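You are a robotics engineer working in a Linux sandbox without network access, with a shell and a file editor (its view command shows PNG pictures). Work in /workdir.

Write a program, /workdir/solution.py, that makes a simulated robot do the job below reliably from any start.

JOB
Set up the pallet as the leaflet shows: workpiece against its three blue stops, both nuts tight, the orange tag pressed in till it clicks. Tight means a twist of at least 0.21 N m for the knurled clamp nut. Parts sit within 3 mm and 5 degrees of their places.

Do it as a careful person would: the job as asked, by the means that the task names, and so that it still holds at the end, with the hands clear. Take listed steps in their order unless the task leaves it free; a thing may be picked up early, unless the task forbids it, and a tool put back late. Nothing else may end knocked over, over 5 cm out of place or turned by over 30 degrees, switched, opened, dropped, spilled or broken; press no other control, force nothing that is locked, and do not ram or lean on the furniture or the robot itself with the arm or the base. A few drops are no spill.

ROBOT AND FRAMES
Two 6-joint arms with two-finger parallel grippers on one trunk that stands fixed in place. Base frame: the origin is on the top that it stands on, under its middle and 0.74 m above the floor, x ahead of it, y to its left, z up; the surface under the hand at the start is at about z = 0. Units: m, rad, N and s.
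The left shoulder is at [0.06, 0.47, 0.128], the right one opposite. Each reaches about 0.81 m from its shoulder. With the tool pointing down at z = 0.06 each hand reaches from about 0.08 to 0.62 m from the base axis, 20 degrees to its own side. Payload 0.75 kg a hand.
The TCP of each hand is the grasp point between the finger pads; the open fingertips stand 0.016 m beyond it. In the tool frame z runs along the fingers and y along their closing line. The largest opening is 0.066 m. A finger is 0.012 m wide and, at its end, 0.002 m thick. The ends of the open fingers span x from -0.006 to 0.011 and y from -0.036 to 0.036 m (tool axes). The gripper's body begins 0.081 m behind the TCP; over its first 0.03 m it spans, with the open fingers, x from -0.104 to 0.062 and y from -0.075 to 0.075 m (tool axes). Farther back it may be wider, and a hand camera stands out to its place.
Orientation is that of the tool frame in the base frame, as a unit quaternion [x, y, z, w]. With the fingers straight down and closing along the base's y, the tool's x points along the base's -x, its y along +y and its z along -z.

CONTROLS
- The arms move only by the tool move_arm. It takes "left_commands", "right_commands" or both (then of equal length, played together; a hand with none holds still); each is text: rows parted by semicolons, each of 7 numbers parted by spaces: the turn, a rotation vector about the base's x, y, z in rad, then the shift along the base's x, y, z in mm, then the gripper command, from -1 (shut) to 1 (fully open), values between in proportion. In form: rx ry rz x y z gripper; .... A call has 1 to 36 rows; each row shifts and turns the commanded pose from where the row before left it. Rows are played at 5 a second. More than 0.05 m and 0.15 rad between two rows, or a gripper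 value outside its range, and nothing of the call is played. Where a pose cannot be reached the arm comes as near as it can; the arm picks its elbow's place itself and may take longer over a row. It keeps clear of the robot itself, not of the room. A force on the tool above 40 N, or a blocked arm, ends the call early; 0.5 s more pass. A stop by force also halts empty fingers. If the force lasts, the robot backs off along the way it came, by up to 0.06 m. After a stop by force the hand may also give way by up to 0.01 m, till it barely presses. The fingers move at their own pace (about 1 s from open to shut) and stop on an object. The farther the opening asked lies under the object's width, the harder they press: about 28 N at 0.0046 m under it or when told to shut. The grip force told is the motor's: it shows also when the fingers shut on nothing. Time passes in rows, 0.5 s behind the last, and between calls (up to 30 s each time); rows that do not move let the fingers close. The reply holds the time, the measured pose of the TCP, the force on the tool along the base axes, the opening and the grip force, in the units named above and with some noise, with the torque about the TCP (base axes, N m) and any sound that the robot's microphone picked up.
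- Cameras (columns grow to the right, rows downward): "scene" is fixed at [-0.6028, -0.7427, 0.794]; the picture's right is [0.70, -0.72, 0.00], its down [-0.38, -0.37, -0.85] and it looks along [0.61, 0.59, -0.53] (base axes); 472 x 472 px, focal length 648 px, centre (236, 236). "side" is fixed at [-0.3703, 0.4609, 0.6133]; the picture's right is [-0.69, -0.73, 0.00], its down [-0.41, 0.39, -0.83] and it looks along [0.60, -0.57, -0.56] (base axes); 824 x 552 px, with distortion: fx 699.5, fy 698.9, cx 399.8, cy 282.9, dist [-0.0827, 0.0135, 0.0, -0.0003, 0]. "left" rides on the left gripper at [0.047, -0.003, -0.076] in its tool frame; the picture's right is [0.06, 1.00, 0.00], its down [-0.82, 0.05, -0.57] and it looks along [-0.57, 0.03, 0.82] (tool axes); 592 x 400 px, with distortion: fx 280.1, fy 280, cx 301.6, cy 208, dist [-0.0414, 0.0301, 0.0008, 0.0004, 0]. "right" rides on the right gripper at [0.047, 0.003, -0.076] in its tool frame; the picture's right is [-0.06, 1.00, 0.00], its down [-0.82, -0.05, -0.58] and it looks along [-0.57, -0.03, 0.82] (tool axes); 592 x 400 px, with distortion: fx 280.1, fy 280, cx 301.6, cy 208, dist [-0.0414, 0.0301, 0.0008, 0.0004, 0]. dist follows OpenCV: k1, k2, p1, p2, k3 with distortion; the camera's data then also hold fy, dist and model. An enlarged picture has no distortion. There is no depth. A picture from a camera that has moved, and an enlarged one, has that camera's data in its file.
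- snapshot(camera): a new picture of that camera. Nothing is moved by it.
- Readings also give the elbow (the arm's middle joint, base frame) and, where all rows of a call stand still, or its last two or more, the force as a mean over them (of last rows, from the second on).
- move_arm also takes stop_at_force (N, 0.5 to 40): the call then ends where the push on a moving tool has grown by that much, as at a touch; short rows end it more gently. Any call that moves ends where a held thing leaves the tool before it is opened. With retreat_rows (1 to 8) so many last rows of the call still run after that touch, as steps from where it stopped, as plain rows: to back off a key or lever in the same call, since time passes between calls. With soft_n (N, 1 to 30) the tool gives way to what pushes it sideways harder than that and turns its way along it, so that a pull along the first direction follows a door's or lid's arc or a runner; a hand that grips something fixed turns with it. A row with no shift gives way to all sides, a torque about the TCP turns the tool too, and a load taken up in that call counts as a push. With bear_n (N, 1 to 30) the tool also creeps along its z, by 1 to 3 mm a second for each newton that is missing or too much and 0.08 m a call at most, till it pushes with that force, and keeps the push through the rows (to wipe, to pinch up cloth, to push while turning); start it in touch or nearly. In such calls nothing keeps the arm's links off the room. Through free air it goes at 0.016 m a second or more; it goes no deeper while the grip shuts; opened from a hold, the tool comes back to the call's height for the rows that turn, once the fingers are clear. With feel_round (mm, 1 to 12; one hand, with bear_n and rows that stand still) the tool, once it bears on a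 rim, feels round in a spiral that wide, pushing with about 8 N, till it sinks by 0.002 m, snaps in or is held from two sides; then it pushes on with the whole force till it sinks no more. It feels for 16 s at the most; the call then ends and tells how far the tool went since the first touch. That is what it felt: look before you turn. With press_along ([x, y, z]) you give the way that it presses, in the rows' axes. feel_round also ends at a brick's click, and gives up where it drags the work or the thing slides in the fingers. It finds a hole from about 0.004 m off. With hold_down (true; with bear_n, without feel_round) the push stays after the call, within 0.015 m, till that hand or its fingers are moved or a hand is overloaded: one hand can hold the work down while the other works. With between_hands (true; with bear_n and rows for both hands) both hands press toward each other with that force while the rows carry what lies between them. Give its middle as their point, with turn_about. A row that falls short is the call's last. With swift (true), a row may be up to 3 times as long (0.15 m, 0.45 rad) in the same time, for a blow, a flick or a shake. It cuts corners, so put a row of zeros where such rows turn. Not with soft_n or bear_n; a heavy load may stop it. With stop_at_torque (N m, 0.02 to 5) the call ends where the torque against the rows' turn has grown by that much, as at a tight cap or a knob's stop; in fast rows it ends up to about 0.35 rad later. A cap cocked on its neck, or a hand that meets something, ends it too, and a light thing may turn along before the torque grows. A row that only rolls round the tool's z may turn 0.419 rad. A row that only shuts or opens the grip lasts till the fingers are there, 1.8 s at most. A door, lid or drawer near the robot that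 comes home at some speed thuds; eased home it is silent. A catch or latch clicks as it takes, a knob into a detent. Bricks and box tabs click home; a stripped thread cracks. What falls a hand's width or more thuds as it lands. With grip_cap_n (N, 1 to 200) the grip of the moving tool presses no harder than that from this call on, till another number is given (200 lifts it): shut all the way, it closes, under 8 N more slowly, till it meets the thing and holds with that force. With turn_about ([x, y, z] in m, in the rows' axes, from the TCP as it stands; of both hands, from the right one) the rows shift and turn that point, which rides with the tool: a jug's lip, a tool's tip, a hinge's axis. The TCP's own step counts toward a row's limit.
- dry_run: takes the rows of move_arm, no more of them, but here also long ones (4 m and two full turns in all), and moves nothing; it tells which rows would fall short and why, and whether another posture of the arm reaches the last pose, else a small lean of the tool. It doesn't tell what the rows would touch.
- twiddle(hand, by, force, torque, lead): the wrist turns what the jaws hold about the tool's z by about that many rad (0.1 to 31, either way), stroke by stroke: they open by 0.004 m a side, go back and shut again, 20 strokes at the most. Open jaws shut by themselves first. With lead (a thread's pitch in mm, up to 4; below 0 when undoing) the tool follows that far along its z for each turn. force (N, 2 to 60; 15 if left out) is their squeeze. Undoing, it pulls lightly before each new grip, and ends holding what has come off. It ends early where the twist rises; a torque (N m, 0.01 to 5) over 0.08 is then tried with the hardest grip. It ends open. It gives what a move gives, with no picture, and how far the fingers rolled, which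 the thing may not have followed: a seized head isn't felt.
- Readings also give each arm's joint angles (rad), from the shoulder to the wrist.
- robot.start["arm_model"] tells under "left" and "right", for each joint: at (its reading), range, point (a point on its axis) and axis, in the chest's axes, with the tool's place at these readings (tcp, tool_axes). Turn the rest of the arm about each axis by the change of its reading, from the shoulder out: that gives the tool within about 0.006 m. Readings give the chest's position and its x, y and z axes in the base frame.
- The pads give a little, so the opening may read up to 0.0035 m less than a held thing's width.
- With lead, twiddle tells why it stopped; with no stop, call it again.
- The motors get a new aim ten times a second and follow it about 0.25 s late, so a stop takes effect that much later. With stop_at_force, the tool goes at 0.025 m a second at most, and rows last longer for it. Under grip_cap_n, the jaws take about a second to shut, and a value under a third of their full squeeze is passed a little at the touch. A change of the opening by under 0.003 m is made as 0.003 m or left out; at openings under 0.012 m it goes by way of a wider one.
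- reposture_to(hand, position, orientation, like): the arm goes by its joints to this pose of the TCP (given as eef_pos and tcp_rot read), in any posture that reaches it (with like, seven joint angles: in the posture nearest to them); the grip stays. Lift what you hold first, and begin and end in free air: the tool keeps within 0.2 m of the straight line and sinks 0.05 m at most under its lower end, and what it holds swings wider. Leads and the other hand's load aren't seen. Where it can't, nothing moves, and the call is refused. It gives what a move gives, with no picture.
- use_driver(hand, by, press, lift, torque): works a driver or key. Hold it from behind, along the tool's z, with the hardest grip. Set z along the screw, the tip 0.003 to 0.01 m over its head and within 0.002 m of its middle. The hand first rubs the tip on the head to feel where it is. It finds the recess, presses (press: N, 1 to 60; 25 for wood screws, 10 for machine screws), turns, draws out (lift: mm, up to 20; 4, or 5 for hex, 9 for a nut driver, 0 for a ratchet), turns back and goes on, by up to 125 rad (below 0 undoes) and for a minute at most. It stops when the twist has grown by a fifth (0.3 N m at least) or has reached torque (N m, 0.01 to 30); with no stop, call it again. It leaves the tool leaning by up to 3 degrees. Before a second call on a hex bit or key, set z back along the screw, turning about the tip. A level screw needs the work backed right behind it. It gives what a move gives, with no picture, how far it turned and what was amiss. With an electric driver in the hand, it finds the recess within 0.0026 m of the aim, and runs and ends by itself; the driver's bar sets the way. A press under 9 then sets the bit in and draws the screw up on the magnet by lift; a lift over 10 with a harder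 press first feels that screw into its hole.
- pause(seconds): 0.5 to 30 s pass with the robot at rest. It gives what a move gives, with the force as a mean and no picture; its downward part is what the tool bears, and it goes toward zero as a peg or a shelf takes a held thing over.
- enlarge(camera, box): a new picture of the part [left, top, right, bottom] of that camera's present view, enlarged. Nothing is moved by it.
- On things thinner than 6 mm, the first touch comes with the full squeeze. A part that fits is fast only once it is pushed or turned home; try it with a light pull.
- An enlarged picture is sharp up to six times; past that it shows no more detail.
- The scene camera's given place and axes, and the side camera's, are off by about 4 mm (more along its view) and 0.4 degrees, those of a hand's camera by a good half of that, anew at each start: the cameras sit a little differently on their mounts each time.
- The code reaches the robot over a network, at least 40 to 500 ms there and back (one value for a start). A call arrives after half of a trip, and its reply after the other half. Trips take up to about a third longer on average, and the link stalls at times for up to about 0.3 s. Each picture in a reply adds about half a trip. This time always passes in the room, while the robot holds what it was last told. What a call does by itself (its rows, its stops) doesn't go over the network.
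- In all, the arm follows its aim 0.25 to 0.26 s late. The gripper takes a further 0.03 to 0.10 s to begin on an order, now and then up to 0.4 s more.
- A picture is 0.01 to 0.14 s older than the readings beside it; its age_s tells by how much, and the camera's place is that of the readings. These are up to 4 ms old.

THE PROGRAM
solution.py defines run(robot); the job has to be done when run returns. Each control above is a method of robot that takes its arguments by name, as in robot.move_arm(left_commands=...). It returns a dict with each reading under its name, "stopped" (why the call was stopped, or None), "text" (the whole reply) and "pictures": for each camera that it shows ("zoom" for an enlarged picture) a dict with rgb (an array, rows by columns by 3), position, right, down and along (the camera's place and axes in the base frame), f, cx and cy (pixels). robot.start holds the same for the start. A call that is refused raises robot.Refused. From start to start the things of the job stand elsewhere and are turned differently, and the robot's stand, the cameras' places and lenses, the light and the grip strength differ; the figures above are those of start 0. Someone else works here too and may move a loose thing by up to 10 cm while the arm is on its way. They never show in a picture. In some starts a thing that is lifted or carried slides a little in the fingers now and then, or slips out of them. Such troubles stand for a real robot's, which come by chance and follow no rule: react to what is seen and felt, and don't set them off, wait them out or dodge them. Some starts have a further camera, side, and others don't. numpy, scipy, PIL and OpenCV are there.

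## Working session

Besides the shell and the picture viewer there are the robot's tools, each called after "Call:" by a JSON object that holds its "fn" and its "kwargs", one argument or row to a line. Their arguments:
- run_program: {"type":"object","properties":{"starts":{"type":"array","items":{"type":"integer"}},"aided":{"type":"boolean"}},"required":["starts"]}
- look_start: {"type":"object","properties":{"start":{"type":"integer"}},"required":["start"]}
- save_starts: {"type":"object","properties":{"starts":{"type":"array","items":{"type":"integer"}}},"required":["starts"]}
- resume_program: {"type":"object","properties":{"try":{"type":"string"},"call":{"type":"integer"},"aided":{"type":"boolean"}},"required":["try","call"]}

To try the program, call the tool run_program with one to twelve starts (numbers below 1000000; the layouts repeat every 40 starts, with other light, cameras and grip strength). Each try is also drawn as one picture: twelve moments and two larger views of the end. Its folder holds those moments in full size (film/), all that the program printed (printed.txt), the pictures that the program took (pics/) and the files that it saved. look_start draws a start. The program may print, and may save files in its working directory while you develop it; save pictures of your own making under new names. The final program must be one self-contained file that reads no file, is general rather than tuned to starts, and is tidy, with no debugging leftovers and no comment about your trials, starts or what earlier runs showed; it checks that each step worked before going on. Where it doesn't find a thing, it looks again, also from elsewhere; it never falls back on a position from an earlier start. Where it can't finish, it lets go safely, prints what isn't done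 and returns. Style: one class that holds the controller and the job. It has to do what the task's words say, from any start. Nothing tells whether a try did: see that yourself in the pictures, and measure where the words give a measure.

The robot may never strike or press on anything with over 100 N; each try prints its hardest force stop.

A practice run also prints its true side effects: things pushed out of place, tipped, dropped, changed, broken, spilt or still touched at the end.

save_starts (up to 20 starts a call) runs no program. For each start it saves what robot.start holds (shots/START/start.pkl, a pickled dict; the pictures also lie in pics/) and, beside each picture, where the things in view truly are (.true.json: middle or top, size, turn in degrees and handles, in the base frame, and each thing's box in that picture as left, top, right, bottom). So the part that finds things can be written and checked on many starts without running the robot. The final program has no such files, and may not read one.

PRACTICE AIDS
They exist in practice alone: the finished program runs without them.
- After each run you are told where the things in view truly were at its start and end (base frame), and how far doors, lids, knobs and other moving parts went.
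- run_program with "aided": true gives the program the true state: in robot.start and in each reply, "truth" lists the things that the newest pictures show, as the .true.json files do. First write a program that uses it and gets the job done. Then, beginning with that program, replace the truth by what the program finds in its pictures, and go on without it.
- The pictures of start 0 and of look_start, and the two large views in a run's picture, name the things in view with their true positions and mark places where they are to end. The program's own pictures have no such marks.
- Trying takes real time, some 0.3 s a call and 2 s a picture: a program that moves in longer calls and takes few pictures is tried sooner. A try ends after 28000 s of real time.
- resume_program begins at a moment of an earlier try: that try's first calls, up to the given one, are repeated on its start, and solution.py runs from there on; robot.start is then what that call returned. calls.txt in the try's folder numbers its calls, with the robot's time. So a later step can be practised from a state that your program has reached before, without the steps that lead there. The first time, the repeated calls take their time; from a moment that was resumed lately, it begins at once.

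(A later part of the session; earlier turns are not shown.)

```bash
cd /workdir && ls && wc -l src/*.py dev/*.py
```

```text
dev
pics
runs
shots
solution.py
src
start0
  132 src/m1_geom.py
  157 src/m2_shapes.py
   64 src/m3_things.py
  245 src/m4_sight.py
   85 src/m5_room.py
   59 dev/a1.py
    7 dev/a2.py
   10 dev/a3.py
   18 dev/a4.py
   17 dev/a5.py
   13 dev/a6.py
   12 dev/a7.py
   18 dev/a8.py
   32 dev/a9.py
   31 dev/base0.py
   25 dev/dims.py
   25 dev/kin.py
   38 dev/lib.py
  118 dev/old_m1.py
   15 dev/plot.py
   78 dev/t_data.py
   28 dev/t_fric.py
   26 dev/t_ik.py
   42 dev/t_survey.py
   10 dev/truth.py
 1305 total
```

```bash
cd /workdir && cat src/m1_geom.py src/m2_shapes.py
```

```text
"""Set up a grid pallet as its leaflet shows, with two arms and their hand cameras.

Lengths are in millimetres and angles in radians. Poses are 4 x 4 matrices; most helpers also
take stacks of them.
"""
from functools import lru_cache
from types import SimpleNamespace as Record

import cv2
import numpy as np
from scipy.spatial import ConvexHull
from scipy.spatial.transform import Rotation

DEG = np.pi / 180
X, Y, Z = np.eye(3)
norm = np.linalg.norm


# ---------------------------------------------------------------- poses

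def pose(rotation, position):
    shape = np.broadcast_shapes(np.shape(rotation)[:-2], np.shape(position)[:-1])
    result = np.tile(np.eye(4), shape + (1, 1))
    result[..., :3, :3], result[..., :3, 3] = rotation, position
    return result


def shift(vector):
    return pose(np.eye(3), vector)


def turn(vector):
    rotation = Rotation.from_rotvec(np.reshape(vector, (-1, 3))).as_matrix()
    return pose(rotation.reshape(np.shape(vector) + (3,)), np.zeros(3))


def about(axis, angle):
    return turn(np.multiply.outer(angle, axis))


def along(axis, length):
    return shift(np.multiply.outer(length, axis))


def inverse(frame):
    back = np.swapaxes(frame[..., :3, :3], -1, -2)
    return pose(back, -(back @ frame[..., :3, 3:])[..., 0])


def carry(frame, points):
    """One point or rows of points, taken from the frame's axes into the outer ones."""
    if np.ndim(points) == 1:
        return frame[..., :3, :3] @ points + frame[..., :3, 3]
    return points @ np.swapaxes(frame[..., :3, :3], -1, -2) + frame[..., None, :3, 3]


def nudged(frame, step):
    """The frame, turned about its origin by step[:3] and shifted by step[3:], in outer axes."""
    return pose(turn(step[..., :3])[..., :3, :3] @ frame[..., :3, :3],
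                frame[..., :3, 3] + step[..., 3:])


def step_between(start, end):
    """The step for which nudged(start, step) is end."""
    rotation = end[..., :3, :3] @ np.swapaxes(start[..., :3, :3], -1, -2)
    vector = Rotation.from_matrix(rotation.reshape(-1, 3, 3)).as_rotvec()
    return np.concatenate([vector.reshape(rotation.shape[:-1]),
                           end[..., :3, 3] - start[..., :3, 3]], axis=-1)


def raised(frame, height):
    return along(Z, height) @ frame


def unit(vector):
    return vector / (norm(vector, axis=-1, keepdims=True) + 1e-12)


def angle_between(a, b):
    return np.arctan2(norm(np.cross(a, b), axis=-1), np.sum(a * b, axis=-1))


def swung(frame, direction):
    """The frame, turned about its origin the shortest way till its z runs in the direction."""
    axis = frame[:3, 2]
    return nudged(frame, np.r_[unit(np.cross(axis, direction)) * angle_between(axis, direction),
                               0, 0, 0])


def tool_pose(position, yaw, lean=0.0):
    """Fingers down and the camera looking toward yaw; a lean above 0 lifts the camera."""
    return shift(position) @ about(Z, yaw) @ about(Y, np.pi + np.asarray(lean))


def grid(*ranges):
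    """All combinations of the given values, one to a row."""
    return np.stack(np.meshgrid(*ranges, indexing="ij"), axis=-1).reshape(-1, len(ranges))


# ---------------------------------------------------------------- the arms

ELBOW_OFFSET, UPPER_ARM, FOREARM, WRIST_TO_TCP = 59.55, 300.0, 300.0, 199.8


def link_poses(arm, joints):
    """Poses of the upper arm, the forearm, the wrist and the tool."""
    waist, shoulder, elbow, roll, pitch, spin = np.moveaxis(joints, -1, 0)
    upper = shift(arm.shoulder) @ about(Z, arm.mirror * waist) @ about(Y, shoulder)
    fore = upper @ shift([ELBOW_OFFSET, 0, UPPER_ARM]) @ about(Y, elbow)
    wrist = fore @ along(Z, FOREARM) @ about(Z, arm.mirror * roll) @ about(Y, pitch)
    return upper, fore, wrist, wrist @ about(Z, arm.mirror * spin) @ along(Z, WRIST_TO_TCP)


def forward(arm, joints):
    return link_poses(arm, joints)[3]


def joints_for(arm, tool):
    """Joint angles for a tool pose, elbow up and wrist bent down; a far pose stretches the arm."""
    wrist = tool[..., :3, 3] - tool[..., :3, 2] * WRIST_TO_TCP - arm.shoulder
    upper, bend = np.hypot(ELBOW_OFFSET, UPPER_ARM), np.arctan2(ELBOW_OFFSET, UPPER_ARM)
    reach = np.clip(norm(wrist, axis=-1), 50, upper + FOREARM - 0.1)
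    waist = np.arctan2(wrist[..., 1], wrist[..., 0])
    shoulder = (np.arctan2(norm(wrist[..., :2], axis=-1), wrist[..., 2]) - bend
                - np.arccos((upper ** 2 + reach ** 2 - FOREARM ** 2) / (2 * upper * reach)))
    elbow = np.pi + bend - np.arccos((upper ** 2 + FOREARM ** 2 - reach ** 2)
                                     / (2 * upper * FOREARM))
    rest = about(Y, -shoulder - elbow) @ about(Z, -waist) @ tool
    return np.stack([arm.mirror * waist, shoulder, elbow,
                     arm.mirror * np.arctan2(rest[..., 1, 2], rest[..., 0, 2]),
                     np.arccos(np.clip(rest[..., 2, 2], -1, 1)),
                     arm.mirror * np.arctan2(rest[..., 2, 1], -rest[..., 2, 0])], axis=-1)


# ---------------------------------------------------------------- shapes made of convex pieces

TABLE, CREAM, METAL, DIM, BLACK, BLUE, RED, GREEN, ORANGE, BROWN, OTHER, HIDDEN = range(12)
SIGHT_LINES = unit(grid(*[np.linspace(-1, 1, 5)] * 3))
SIGHT_LINES = np.unique(SIGHT_LINES[norm(SIGHT_LINES, axis=1) > 0.5].round(4), axis=0)


def circle(radius, centre=(0, 0), sides=32):
    angles = np.arange(sides) * 2 * np.pi / sides
    return np.c_[np.cos(angles), np.sin(angles)] * radius + centre


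def rounded(length, width, radius, centre=(0, 0), sides=20):
    angles = (np.arange(sides) + 0.5) * 2 * np.pi / sides
    ring = np.c_[np.cos(angles), np.sin(angles)]
    return ring * radius + np.sign(ring) * [length / 2 - radius, width / 2 - radius] + centre


def at_height(outline, height):
    return np.c_[outline, np.full(len(outline), height)]


def piece(colour, corners, rough=None):
    """A convex piece. Sight lines and clearances go by its rough corners."""
    rough = np.asarray(corners if rough is None else rough, float)
    centre = (rough.min(axis=0) + rough.max(axis=0)) / 2
    return Record(colour=colour, corners=np.asarray(corners, float), rough=rough, centre=centre,
                  radius=norm(rough - centre, axis=1).max(),
                  planes=np.unique(ConvexHull(rough).equations.round(3) + 0.0, axis=0))


def turned(colour, profile, centre=(0, 0), sides=32):
    """A piece from the lathe; the profile lists (radius, height)."""
    fine, rough = (np.vstack([at_height(circle(r, centre, n), z) for r, z in profile])
                   for n in (sides, min(sides, 12)))
    return piece(colour, fine, rough)


def slab(colour, outline, bottom, top):
    return piece(colour, np.vstack([at_height(outline, bottom), at_height(outline, top)]))


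def box(colour, *spans):
    return piece(colour, grid(*spans))


def mark(colour, outline, height, facing=1, trust=1.0):
    """A patch or the mouth of a hole on a level face; the outline runs counterclockwise."""
    return Record(colour=colour, corners=at_height(outline, height), facing=facing, trust=trust)


def along_lines(starts, ends, spacing):
    """Evenly spread points on lines, and for each the number of its line."""
    counts = np.ceil(norm(ends - starts, axis=1) / spacing).astype(int)
    line = np.repeat(np.arange(len(starts)), counts)
    share = (np.arange(len(line)) - np.repeat(np.cumsum(counts) - counts, counts) + 0.5)
    return starts[line] + (ends - starts)[line] * (share / counts[line])[:, None], line


def hull_edges(corners):
    """Both ends of each edge and the normals of the two faces that meet there."""
    hull = ConvexHull(corners)
    face, slot = np.nonzero(hull.neighbors > np.arange(len(hull.neighbors))[:, None])
    first, second = hull.equations[face, :3], hull.equations[hull.neighbors[face, slot], :3]
    real = np.sum(first * second, axis=1) < 0.9999
    starts, ends = (corners[hull.simplices[face, (slot + k) % 3]] for k in (1, 2))
    return starts[real], ends[real], first[real], second[real]


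def edge_table(pieces, marks, spacing):
    """Points that may lie on an outline: they do where just one of their two faces is in view."""
    rows = []
    for item in pieces + marks:
        if any(item is patch for patch in marks):
            starts, ends = item.corners, np.roll(item.corners, -1, axis=0)
            first = np.tile(Z * item.facing, (len(starts), 1))
            second, outward, trust = first * 0, np.cross(ends - starts, Z), item.trust
        else:
            starts, ends, first, second = hull_edges(item.corners)
            outward, trust = first + second, 0.5 if item.colour in (METAL, CREAM, OTHER) else 1.0
        points, line = along_lines(starts, ends, spacing)
        length = norm(ends - starts, axis=1) / np.bincount(line)
        rows.append([points, unit(ends - starts)[line], unit(outward)[line], first[line],
                     second[line], np.full(len(line), item.colour), trust * length[line]])
    names = "points", "tangents", "outward", "first", "second", "colours", "weights"
    return Record(**dict(zip(names, map(np.concatenate, zip(*rows)))))


def surface_points(corners, count):
    """Points spread over a hull, with their normals and the area that each stands for."""
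    hull = ConvexHull(corners)
    a, b, c = np.moveaxis(corners[hull.simplices], 1, 0)
    areas = np.cumsum(norm(np.cross(b - a, c - a), axis=1) / 2)
    index = np.arange(count) + 0.5
    face = np.searchsorted(areas, index / count * areas[-1])
    u, v = np.sqrt(index * 0.7549 % 1)[:, None], (index * 0.5698 % 1)[:, None]
    points = (1 - u) * a[face] + u * ((1 - v) * b[face] + v * c[face])
    return points, hull.equations[face, :3], np.full(count, areas[-1] / count)


def spot_table(pieces, marks):
    """Coloured spots on a shape, and the area that each shows along each of the sight lines."""
    rows = []
    for item in pieces:
        if item.colour != OTHER:
            count = int(np.clip(ConvexHull(item.corners).area ** 0.6 * 1.2, 20, 500))
            points, normals, areas = surface_points(item.corners, count)
            for patch in marks:
                ring = patch.corners[:, :2].astype(np.float32)
                covered = [cv2.pointPolygonTest(ring, (x, y), False) > 0 for x, y, _ in points]
                areas[covered & (abs(points[:, 2] - patch.corners[0, 2]) < 0.5)] = 0
            rows.append([points, normals, areas, np.full(count, item.colour)])
    for patch in marks:
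        if patch.colour != OTHER:
            middle = patch.corners.mean(axis=0)
            points = middle + 0.6 * (patch.corners[::len(patch.corners) // 4][:4] - middle)
            area = cv2.contourArea(patch.corners[:, :2].astype(np.float32))
            rows.append([points, np.tile(Z * patch.facing, (4, 1)), np.full(4, area),
                         np.full(4, patch.colour)])
    points, normals, areas, colours = map(np.concatenate, zip(*rows))
    shown = np.array([areas * np.maximum(normals @ line, 0)
                      * ~shadowed(pieces, line * 1000, points) for line in SIGHT_LINES])
    used = shown.max(axis=0) > 0
    return Record(points=points[used], colours=colours[used], shown=shown[:, used])


def shadowed(pieces, eye, points, margin=-0.2):
    """Which points have one of the pieces, grown by the margin, between them and the eye."""
    rays = points - eye
    lengths = norm(rays, axis=1)
    rays = rays / lengths[:, None]
    result = np.zeros(len(points), bool)
    for item in pieces:
        toward = item.centre - eye
        passing = toward @ toward - (rays @ toward) ** 2 < (item.radius + margin + 1) ** 2
        near = np.nonzero(passing & ~result)[0]
        if len(near):
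            slope = rays[near] @ item.planes[:, :3].T + 1e-9
            cross = (margin - item.planes[:, 3] - item.planes[:, :3] @ eye) / slope
            enter = np.where(slope < 0, cross, 0).max(axis=1)
            leave = np.where(slope > 0, cross, np.inf).min(axis=1)
            result[near] = enter < np.minimum(leave, lengths[near] - 1)
    return result


def shape(name, pieces, marks=(), spacing=1.0, trim=1.0, **traits):
    """A rigid shape with what is needed to see it and to keep clear of it."""
    marks = list(marks)
    rims = [along_lines(*hull_edges(item.rough)[:2], 7.0)[0] for item in pieces]
    points = np.vstack([item.rough for item in pieces] + rims)
    points = points[np.unique((points / 2.5).round(), axis=0, return_index=True)[1]]
    model = Record(name=name, pieces=pieces, points=points, trim=trim, **traits)
    if spacing:
        model.edges, model.spots = edge_table(pieces, marks, spacing), spot_table(pieces, marks)
    return model
```

```bash
cd /workdir && cat src/m3_things.py src/m4_sight.py src/m5_room.py
```

```text
# ---------------------------------------------------------------- the things of the job

PALLET_TOP, PITCH, STUD_TOP = 20.0, 30.0, 69.0
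PALLET_ROWS = ("o.ooo.o", "..S.S..", "..o.o..", ".o.o.o.", "o.o.o.o")  # hole, plug or stud


def site(column, row):
    return np.array([(column - 4) * PITCH, (row - 3) * PITCH])


def pallet_shape():
    pieces, marks = [slab(METAL, rounded(220, 160, 8), -PALLET_TOP, 0)], []
    for row, signs in enumerate(PALLET_ROWS, 1):
        for column, sign in enumerate(signs, 1):
            centre = site(column, row)
            if sign == "S":
                pieces += [turned(BLACK, [(5, 0), (5, STUD_TOP - 1), (4, STUD_TOP)], centre),
                           turned(OTHER, [(8.5, 0), (8.5, 8)], centre)]
            elif sign == "o":
                marks.append(mark(DIM, circle(5.6, centre), 0, trust=0.2))
            else:
                marks.append(mark(BROWN, circle(5.0, centre), 0, trust=2.0))
    plugs = np.array([patch.corners.mean(axis=0) for patch in marks if patch.colour == BROWN])
    return shape("pallet", pieces, marks, 2.0, colour=METAL, plugs=plugs, height=PALLET_TOP)


def tray_shapes():
    holes = np.delete(grid((-69, -23, 23, 69), (-46, 0, 46)), 9, axis=0)
    rack = shape("pin tray", [slab(CREAM, rounded(180, 134, 6), -21, 0)],
                 [mark(OTHER, circle(5.4, centre), 0) for centre in holes], 2.0,
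                 colour=CREAM, height=21.0, holes=holes)
    tray = shape("clamp tray", [slab(CREAM, rounded(230, 140, 6), -13, 0)], (), 2.0,
                 colour=CREAM, height=13.0)
    return rack, tray


def part_shapes():
    def shank(colour=METAL):
        return turned(colour, [(4, -12), (5, -11), (5, 0)])

    sphere = [(8 * np.cos(a), 24 + 8 * np.sin(a)) for a in np.linspace(-80, 80, 9) * DEG]
    nose = np.array([(-39, -11), (28, -11), (39, -5), (39, 5), (28, 11), (-39, 11)])
    return {model.name: model for model in (
        shape("rest pad", [turned(RED, [(10, 0), (10, 10)]),
                           turned(METAL, [(9, 10), (9, 13), (8, 14)]), shank()], colour=RED),
        shape("stop pin", [turned(BLUE, [(8, 0), (8, 30), (6, 32)]), shank()], colour=BLUE),
        shape("datum ball", [turned(GREEN, [(8, 0), (8, 13)]), turned(OTHER, [(3, 13), (3, 17)]),
                             turned(METAL, sphere), shank()], colour=GREEN),
        shape("heel post", [turned(BLACK, [(9, 0), (9, 38)]),
                            turned(METAL, [(4, 38), (4, 45), (2, 47)]), shank()], colour=BLACK),
        shape("tag", [turned(ORANGE, [(10, 0), (10, 13), (9, 14)]), shank(ORANGE)], colour=ORANGE),
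        shape("workpiece", [slab(METAL, rounded(100, 58, 3), 23, 24),
                            slab(OTHER, rounded(100, 58, 3), 0, 23)],
              [mark(OTHER, rounded(38, 28, 4, (-20, 0)), 24), mark(OTHER, circle(11, (25, 0)), 24)],
              colour=METAL),
        shape("strap", [slab(BROWN, nose, 0, 12)],
              [mark(OTHER, circle(6, (0, 0)), 12), mark(OTHER, circle(5, (-30, 0)), 12)],
              colour=BROWN),
        shape("washer", [turned(METAL, [(12, 0), (12, 5)])], [mark(OTHER, circle(5.5), 5)],
              colour=METAL),
        shape("nut", [turned(BLACK, [(14, 6), (14, 18)]), turned(BLACK, [(9, 0), (9, 6)])],
              [mark(OTHER, circle(5), 18)], colour=BLACK))}


# ---------------------------------------------------------------- seeing

TABLE_TINT = np.array([76.0, 100.0, 90.0])
HUES = {TABLE: (178, 230, 0.11), GREEN: (195, 250, 0.46), BLUE: (100, 165, 0.25),
        RED: (338, 380, 0.22), ORANGE: (302, 338, 0.33), CREAM: (260, 320, 0.065),
        BROWN: (255, 302, 0.27)}  # from and to in degrees, and the least saturation


def evidence_table():
    """How much a pixel of each colour (columns) speaks for a surface of each colour (rows)."""
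    table = np.full((12, 12), -0.5)
    table[:, [TABLE, CREAM]] = -1
    np.fill_diagonal(table, 1)
    table[:, HIDDEN] = table[OTHER] = 0
    table[[BLACK, METAL, DIM, DIM], [DIM, DIM, BLACK, METAL]] = 0.5, 0.4, 1, -0.3
    table[[METAL, ORANGE, GREEN], [CREAM, RED, BLACK]] = -0.7, 0, -0.2
    return table


EVIDENCE = evidence_table()


def table_colour(rgb):
    """The colour that the bench has in this picture, or None if little of it shows."""
    red, green, blue = np.moveaxis(cv2.blur(rgb, (5, 5))[::3, ::3].astype(float), -1, 0)
    bench = (green > 1.1 * red) & (green < 1.6 * red) & (green > 45) & (green > 0.92 * blue)
    return np.median(np.c_[red[bench], green[bench], blue[bench]], axis=0) \
        if bench.mean() > 0.02 else None


def colour_labels(rgb):
    level = np.log(np.maximum(rgb, 0) + 12)
    warm, cool, light = level[..., 0] - level[..., 1], level[..., 2] - level[..., 1], level.max(2)
    hue, saturation = (np.degrees(np.arctan2(cool, warm)) - 30) % 360 + 30, np.hypot(warm, cool)
    labels = np.where(light < 4.45, DIM, METAL).astype(np.uint8)
    for colour, (start, end, least) in HUES.items():
        labels[(hue >= start) & (hue < end) & (saturation > least)] = colour
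    labels[(light < 4.05) & (saturation < 0.2) & ((labels != TABLE) | (light < 3.8))] = BLACK
    return labels


def view_of(picture, cast):
    """The picture without distortion and colour cast, with its camera and colour labels."""
    rgb, centre = picture["rgb"].astype(np.float32), np.array([picture["cx"], picture["cy"]]) - 0.5
    if any(picture.get("dist", ())):
        lens, plain = (np.array([[picture["f"], 0, centre[0]], [0, fy, centre[1]], [0, 0, 1]])
                       for fy in (picture["fy"], picture["f"]))
        maps = cv2.initUndistortRectifyMap(lens, np.array(picture["dist"], float), None, plain,
                                           rgb.shape[1::-1], cv2.CV_32FC1)
        rgb = cv2.remap(rgb, *maps, cv2.INTER_CUBIC, borderMode=cv2.BORDER_REPLICATE)
    rgb = cv2.GaussianBlur(rgb / np.float32(cast), (0, 0), 0.7)
    bench = table_colour(rgb)
    rgb *= 1.0 if bench is None else np.clip(TABLE_TINT[1] / bench[1], 0.8, 1.4)
    axes = Rotation.from_matrix(np.array([picture[k] for k in ("right", "down", "along")]).T)
    return Record(pose=pose(axes.as_matrix(), np.array(picture["position"]) * 1000), rgb=rgb,
                  labels=colour_labels(rgb), focal=picture["f"], centre=centre, screens=[])


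def project(view, points):
    """Pixels and depths of points."""
    local = (points - view.pose[:3, 3]) @ view.pose[:3, :3]
    depth = np.maximum(local[..., 2], 1.0)
    return local[..., :2] / depth[..., None] * view.focal + view.centre, depth


def framed(view, pixels, border=0):
    height, width = view.labels.shape
    return ((pixels[..., 0] >= border) & (pixels[..., 0] < width - 1 - border)
            & (pixels[..., 1] >= border) & (pixels[..., 1] < height - 1 - border))


def labels_at(view, labels, points):
    pixels, _ = project(view, points)
    inside = framed(view, pixels)
    index = (pixels * inside[..., None] + 0.5).astype(int)
    return np.where(inside, labels[index[..., 1], index[..., 0]], HIDDEN)


def blank_out(view, labels, thing, pieces=None, border=3):
    """Marks the pixels that the thing covers as telling nothing."""
    for item in thing.model.pieces if pieces is None else pieces:
        pixels, depth = project(view, carry(thing.pose, item.rough))
        if depth.max() > 1:
            hull = cv2.convexHull(np.clip(pixels, -2e4, 2e4).round().astype(np.int32))
            cv2.fillConvexPoly(labels, hull, HIDDEN)
            cv2.polylines(labels, [hull], True, HIDDEN, border)


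def hidden(eye, points, things, margin=-0.2):
    result = np.zeros(len(points), bool)
    for thing in things:
        back = inverse(thing.pose)
        result |= shadowed(thing.model.pieces, carry(back, eye), carry(back, points), margin)
    return result


def match(model, frames, views, labels):
    """For each pose, how many square mm of colour agree with the pictures, less those that
    don't, and how many are in sight at all."""
    points, spots = carry(frames, model.spots.points), model.spots
    score, seen = np.zeros((2, len(frames)))
    for view, picture in zip(views, labels):
        toward = np.einsum("kij,ki->kj", frames[:, :3, :3], view.pose[:3, 3] - frames[:, :3, 3])
        areas = spots.shown[np.argmax(toward @ SIGHT_LINES.T, axis=1)]
        areas = areas * np.where(spots.colours == model.colour, 1.0, model.trim)
        found = labels_at(view, picture, points)
        score += np.sum(areas * EVIDENCE[spots.colours, found], axis=1)
        seen += np.sum(areas * (found != HIDDEN), axis=1)
    return score, seen


def seek(model, guesses, spread, views, labels, rounds=7, crowd=160):
    """The pose near one of the guesses whose colours match best, by ever finer random tries."""
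    dice = np.random.default_rng(0)
    best = np.reshape(guesses, (-1, 4, 4))
    for level in range(rounds):
        parents = best[np.arange(max(crowd, 12 * len(best))) % len(best)]
        tries = np.concatenate([best, nudged(parents, dice.normal(size=(len(parents), 6))
                                             * spread * 0.68 ** level)])
        score = match(model, tries, views, labels)[0]
        best = tries[np.argsort(-score)[:12]]
    return best[0]


def outline(view, thing, others):
    """The points of the thing's outline that the camera can see."""
    edges, eye = thing.model.edges, view.pose[:3, 3]
    toward = carry(inverse(thing.pose), eye) - edges.points
    index = np.nonzero((np.sum(edges.first * toward, axis=1) > 0)
                       != (np.sum(edges.second * toward, axis=1) > 0))[0]
    points = carry(thing.pose, edges.points[index])
    keep = framed(view, project(view, points)[0], 4)
    keep[keep] = ~(hidden(eye, points[keep], others) | hidden(eye, points[keep], view.screens, 1.5))
    index, points, axes = index[keep], points[keep], thing.pose[:3, :3]
    tangents, rays = edges.tangents[index] @ axes.T, unit(points - eye)
    across = np.cross(tangents, rays)
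    across *= np.sign(np.sum(across * (edges.outward[index] @ axes.T), axis=1))[:, None]
    pixels, depth = project(view, points)
    flat = across @ view.pose[:3, :2]
    return Record(points=points, pixels=pixels, normals=unit(flat), colours=edges.colours[index],
                  slopes=across * (view.focal / depth / (norm(flat, axis=1) + 1e-9))[:, None],
                  weights=edges.weights[index] * norm(across, axis=1) * view.focal / depth)


def edge_offsets(view, line, reach):
    """How far out along its normal each outline point finds an edge, and how sure that is."""
    steps = np.arange(-2 * reach - 5, 2 * reach + 6) / 2
    where = (line.pixels[:, None] + line.normals[:, None] * steps[:, None]).astype(np.float32)
    profile = cv2.remap(view.rgb, where, None, cv2.INTER_LINEAR, borderMode=cv2.BORDER_REPLICATE)
    labels = cv2.remap(view.labels, where, None, cv2.INTER_NEAREST, borderValue=HIDDEN)
    alike = np.maximum(EVIDENCE[line.colours[:, None], labels], 0)
    contrast = norm(profile[:, 3:] - profile[:, :-3], axis=2)
    contrast = (contrast[:, 2:-2][:, 1:] + contrast[:, 2:-2][:, :-1]) / 2
    before, peak, after = contrast[:, :-2], contrast[:, 1:-1], contrast[:, 2:]
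    merit = (np.sqrt(peak) * (peak >= np.maximum(before, after)) * (0.4 + alike[:, 1:-9])
             * (1.6 - alike[:, 9:-1]) * np.exp(-(steps[5:-5] / reach) ** 2))
    best = np.arange(len(merit)), merit.argmax(axis=1)
    before, peak, after = before[best], peak[best], after[best]
    fine = np.clip((after - before) / (4 * peak - 2 * before - 2 * after + 1e-6), -0.5, 0.5)
    return steps[5:-5][best[1]] + fine / 2, np.clip((peak - 5) / 20, 0, 1) * (merit[best] > 0)


def stiffness(spread, frame=np.eye(4)):
    """The information matrix for a pose known to the given spreads about and along its axes."""
    axes = np.kron(np.eye(2), frame[:3, :3])
    return axes @ np.diag(1 / np.asarray(spread, float) ** 2) @ axes.T


def fit(views, things, loose, others=(), reaches=(6, 4, 2, 2)):
    """Moves the loose cameras and things, each given with the pose expected and how firmly,
    till the outlines of the things lie on edges. Each thing is told its support: the share of
    its outline that found an edge. Returns the information matrix of the result."""
    slots = {id(item): slice(6 * k, 6 * k + 6) for k, (item, _, _) in enumerate(loose)}
    screens = list(things) + list(others)
    for reach in reaches:
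        rows, offsets, weights, owners = [], [], [], []
        for view in views:
            for number, thing in enumerate(things):
                line = outline(view, thing, screens)
                if len(line.points):
                    offset, sure = edge_offsets(view, line, reach)
                    row = np.zeros((len(offset), 6 * len(loose)))
                    for item, sign in ((thing, 1), (view, -1)):
                        if id(item) in slots:
                            lever = line.points - item.pose[:3, 3]
                            row[:, slots[id(item)]] = sign * np.c_[np.cross(lever, line.slopes),
                                                                   line.slopes]
                    rows.append(row)
                    offsets.append(offset)
                    weights.append(np.c_[line.weights, sure])
                    owners.append(np.full(len(offset), number))
        firm, pull = np.zeros((6 * len(loose),) * 2), np.zeros(6 * len(loose))
        for item, expected, matrix in loose:
            firm[slots[id(item)], slots[id(item)]] = matrix
            pull[slots[id(item)]] = matrix @ step_between(item.pose, expected)
        for thing in things:
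            thing.support = thing.shown = 0.0
        if not rows:
            return firm
        rows, offsets, weights, owners = map(np.concatenate, (rows, offsets, weights, owners))
        step = np.zeros(len(pull))
        for scale in (reach / 2, reach / 3, reach / 4):
            trust = weights.prod(axis=1) / (1 + ((offsets - rows @ step) / scale) ** 2) ** 2
            information = firm + (rows.T * trust) @ rows
            step = np.linalg.solve(information, pull + rows.T @ (trust * offsets))
        for item, _, _ in loose:
            item.pose = nudged(item.pose, step[slots[id(item)]])
    good = weights[:, 0] * (weights[:, 1] > 0.2) * (abs(offsets - rows @ step) < 1)
    for number, thing in enumerate(things):
        thing.shown = weights[owners == number, 0].sum()
        thing.support = good[owners == number].sum() / (thing.shown + 1e-6)
    return information


def pallet_in(view, model):
    """The pallet, found anywhere in the view by the pattern of its brass plugs, or None."""
    _, _, boxes, pixels = cv2.connectedComponentsWithStats(np.uint8(view.labels == BROWN))
    rays = np.c_[(pixels - view.centre) / view.focal, np.ones(len(pixels))] @ view.pose[:3, :3].T
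    depth = (PALLET_TOP - view.pose[2, 3]) / np.minimum(rays[:, 2], -0.01)
    size = boxes[:, 2:4].max(axis=1) * depth / view.focal
    keep = (size > 5) & (size < 16) & (boxes[:, 4] > 0.5 * boxes[:, 2] * boxes[:, 3])
    pixels, spots = pixels[keep], (view.pose[:3, 3] + rays * depth[:, None])[keep] @ [1, 1j, 0]
    plugs = model.plugs @ [1, 1j, 0]
    if len(spots) < 6:
        return None
    i, j, a, b = grid(*[np.arange(n) for n in (len(spots), len(spots), len(plugs), len(plugs))]).T
    span = abs(plugs[b] - plugs[a])
    scale = (spots[j] - spots[i]) / (plugs[b] - plugs[a] + 1e-6)
    fair = np.nonzero((i < j) & (abs(abs(scale) - 1) < 0.15) & (span > 55) & (span < 130))[0][:6000]
    laid = spots[i[fair], None] + scale[fair, None] * (plugs - plugs[a[fair], None])
    misses = abs(laid[:, None] - spots[:, None])
    lens = np.array([[view.focal, 0, view.centre[0]], [0, view.focal, view.centre[1]], [0, 0, 1]])
    for miss in misses[np.argsort(np.minimum(misses.min(axis=2), 10).sum(axis=1))[:40:8]]:
        near = miss.min(axis=1) < 7
        if near.sum() >= 6:
            _, rotation, position = cv2.solvePnP(model.plugs[miss.argmin(axis=1)[near]],
                                                 pixels[near], lens, None, flags=cv2.SOLVEPNP_IPPE)
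            found = Record(model=model, pose=view.pose @ shift(position[:, 0]) @ turn(rotation[:, 0]))
            if found.pose[2, 2] > np.cos(15 * DEG):
                fit([view], [found], [(found, found.pose, stiffness([0.05] * 3 + [20] * 3))])
                if found.support > 0.65 and found.shown > 600:
                    return found
    return None


# ---------------------------------------------------------------- keeping clear

FINGERTIP = np.array([3.5, 0.0, 16.0])
FULL_GAP = 66.0
SIDE_WALL, BACK_WALL = 560.0, 570.0
JOINT_LIMITS = np.array([[-2.0, -1.2, 0.5, -2.4, 0.35, -2.9], [2.9, 1.15, 2.8, 2.4, 2.1, 2.9]])


@lru_cache(maxsize=None)
def hand_shape(gap):
    """The gripper in its tool frame; the first four pieces are the fingers."""
    fingers = []
    for side in (-1, 1):
        blade = [(x, side * (gap / 2 + y), FINGERTIP[2] - s) for s in (0, 60)
                 for x in (-1.6 - 0.43 * s, 8.7 + 0.17 * s) for y in (0.093 * s, 1.7 + 0.44 * s)]
        fingers += [piece(OTHER, blade),
                    box(OTHER, (-32, 27), side * (gap / 2 + np.array([5, 28])), (-75, -42))]
    return shape("hand", fingers + [
        box(OTHER, (-35, 35), (-76, 76), (-102, -75)), box(OTHER, (35, 62), (-16, 16), (-100, -70)),
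        box(OTHER, (-108, -35), (-22, 22), (-140, -86)),
        box(OTHER, (-38, 38), (-38, 38), (-200, -102))], spacing=0)


def mast_thing():
    pole = np.vstack([at_height(circle(26, centre, 8), z)
                      for centre, z in (((0, 0), 80), ((-170, 0), 600))])
    return Record(pose=np.eye(4), model=shape("mast", [
        turned(OTHER, [(52, 0), (52, 45), (40, 95)]), piece(OTHER, pole)], spacing=0))


def leaflet_shape():
    """The easel, from the middle of its foot, and the strip of bare bench before it."""
    easel = piece(METAL, [(x, y, z) for x, z in ((0, 0), (125, 255), (190, 0)) for y in (-220, 220)])
    strip = mark(TABLE, rounded(24, 60, 1, (-14, 0)), 0)
    strips = [Record(**{**vars(strip), "corners": strip.corners + Y * y})
              for y in range(-180, 181, 30)]
    return shape("leaflet", [easel], strips, 10.0, colour=METAL, trim=1.0)


def distance_to(pieces, points):
    """A lower bound on how far the points are from the pieces; below zero inside."""
    return np.min([(points @ item.planes[:, :3].T + item.planes[:, 3]).max(axis=-1)
                   for item in pieces], axis=0)


def clearance(model, frames, things, enough=25.0):
    """For each pose of the shape, its least distance from the things, up to what is enough."""
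    frames = np.reshape(frames, (-1, 4, 4))
    least = np.full(len(frames), enough)
    for thing in things:
        relative = inverse(thing.pose) @ frames
        for solid, points, seen_from in ((model, thing.model.points, inverse(relative)),
                                         (thing.model, model.points, relative)):
            for item in solid.pieces:
                other = thing.model if solid is model else model
                centre = carry(inverse(seen_from), item.centre)
                near = (distance_to(other.pieces, centre) < item.radius + least) & (least > 0)
                if near.any():
                    close = points[norm(points - centre[near].mean(axis=0), axis=1) < item.radius
                                   + enough + np.ptp(centre[near], axis=0).sum()]
                    if len(close):
                        gaps = distance_to([item], carry(seen_from[near], close)).min(axis=1)
                        least[near] = np.minimum(least[near], gaps)
    return least


def link_points(arm, joints):
    """Points along the middle of the upper arm and the forearm."""
    upper, fore, _, _ = link_poses(arm, joints)
    return np.concatenate([carry(upper, np.array([(0, 0, 150), (20, 0, 300), (60, 0, 300)])),
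                           carry(fore, np.outer(np.arange(60, 301, 40), Z))], axis=-2)


def within_reach(arm, joints):
    links = link_points(arm, joints)
    return (np.all((joints > JOINT_LIMITS[0]) & (joints < JOINT_LIMITS[1]), axis=-1)
            & (links[..., 1].max(axis=-1) < SIDE_WALL - 42)
            & (links[..., 0].max(axis=-1) < BACK_WALL - 50) & (links[..., 2].min(axis=-1) > 110))


def straight(start, end, count):
    """Poses evenly spread from one to the other, both included."""
    return nudged(start, np.outer(np.linspace(0, 1, count), step_between(start, end)))
```

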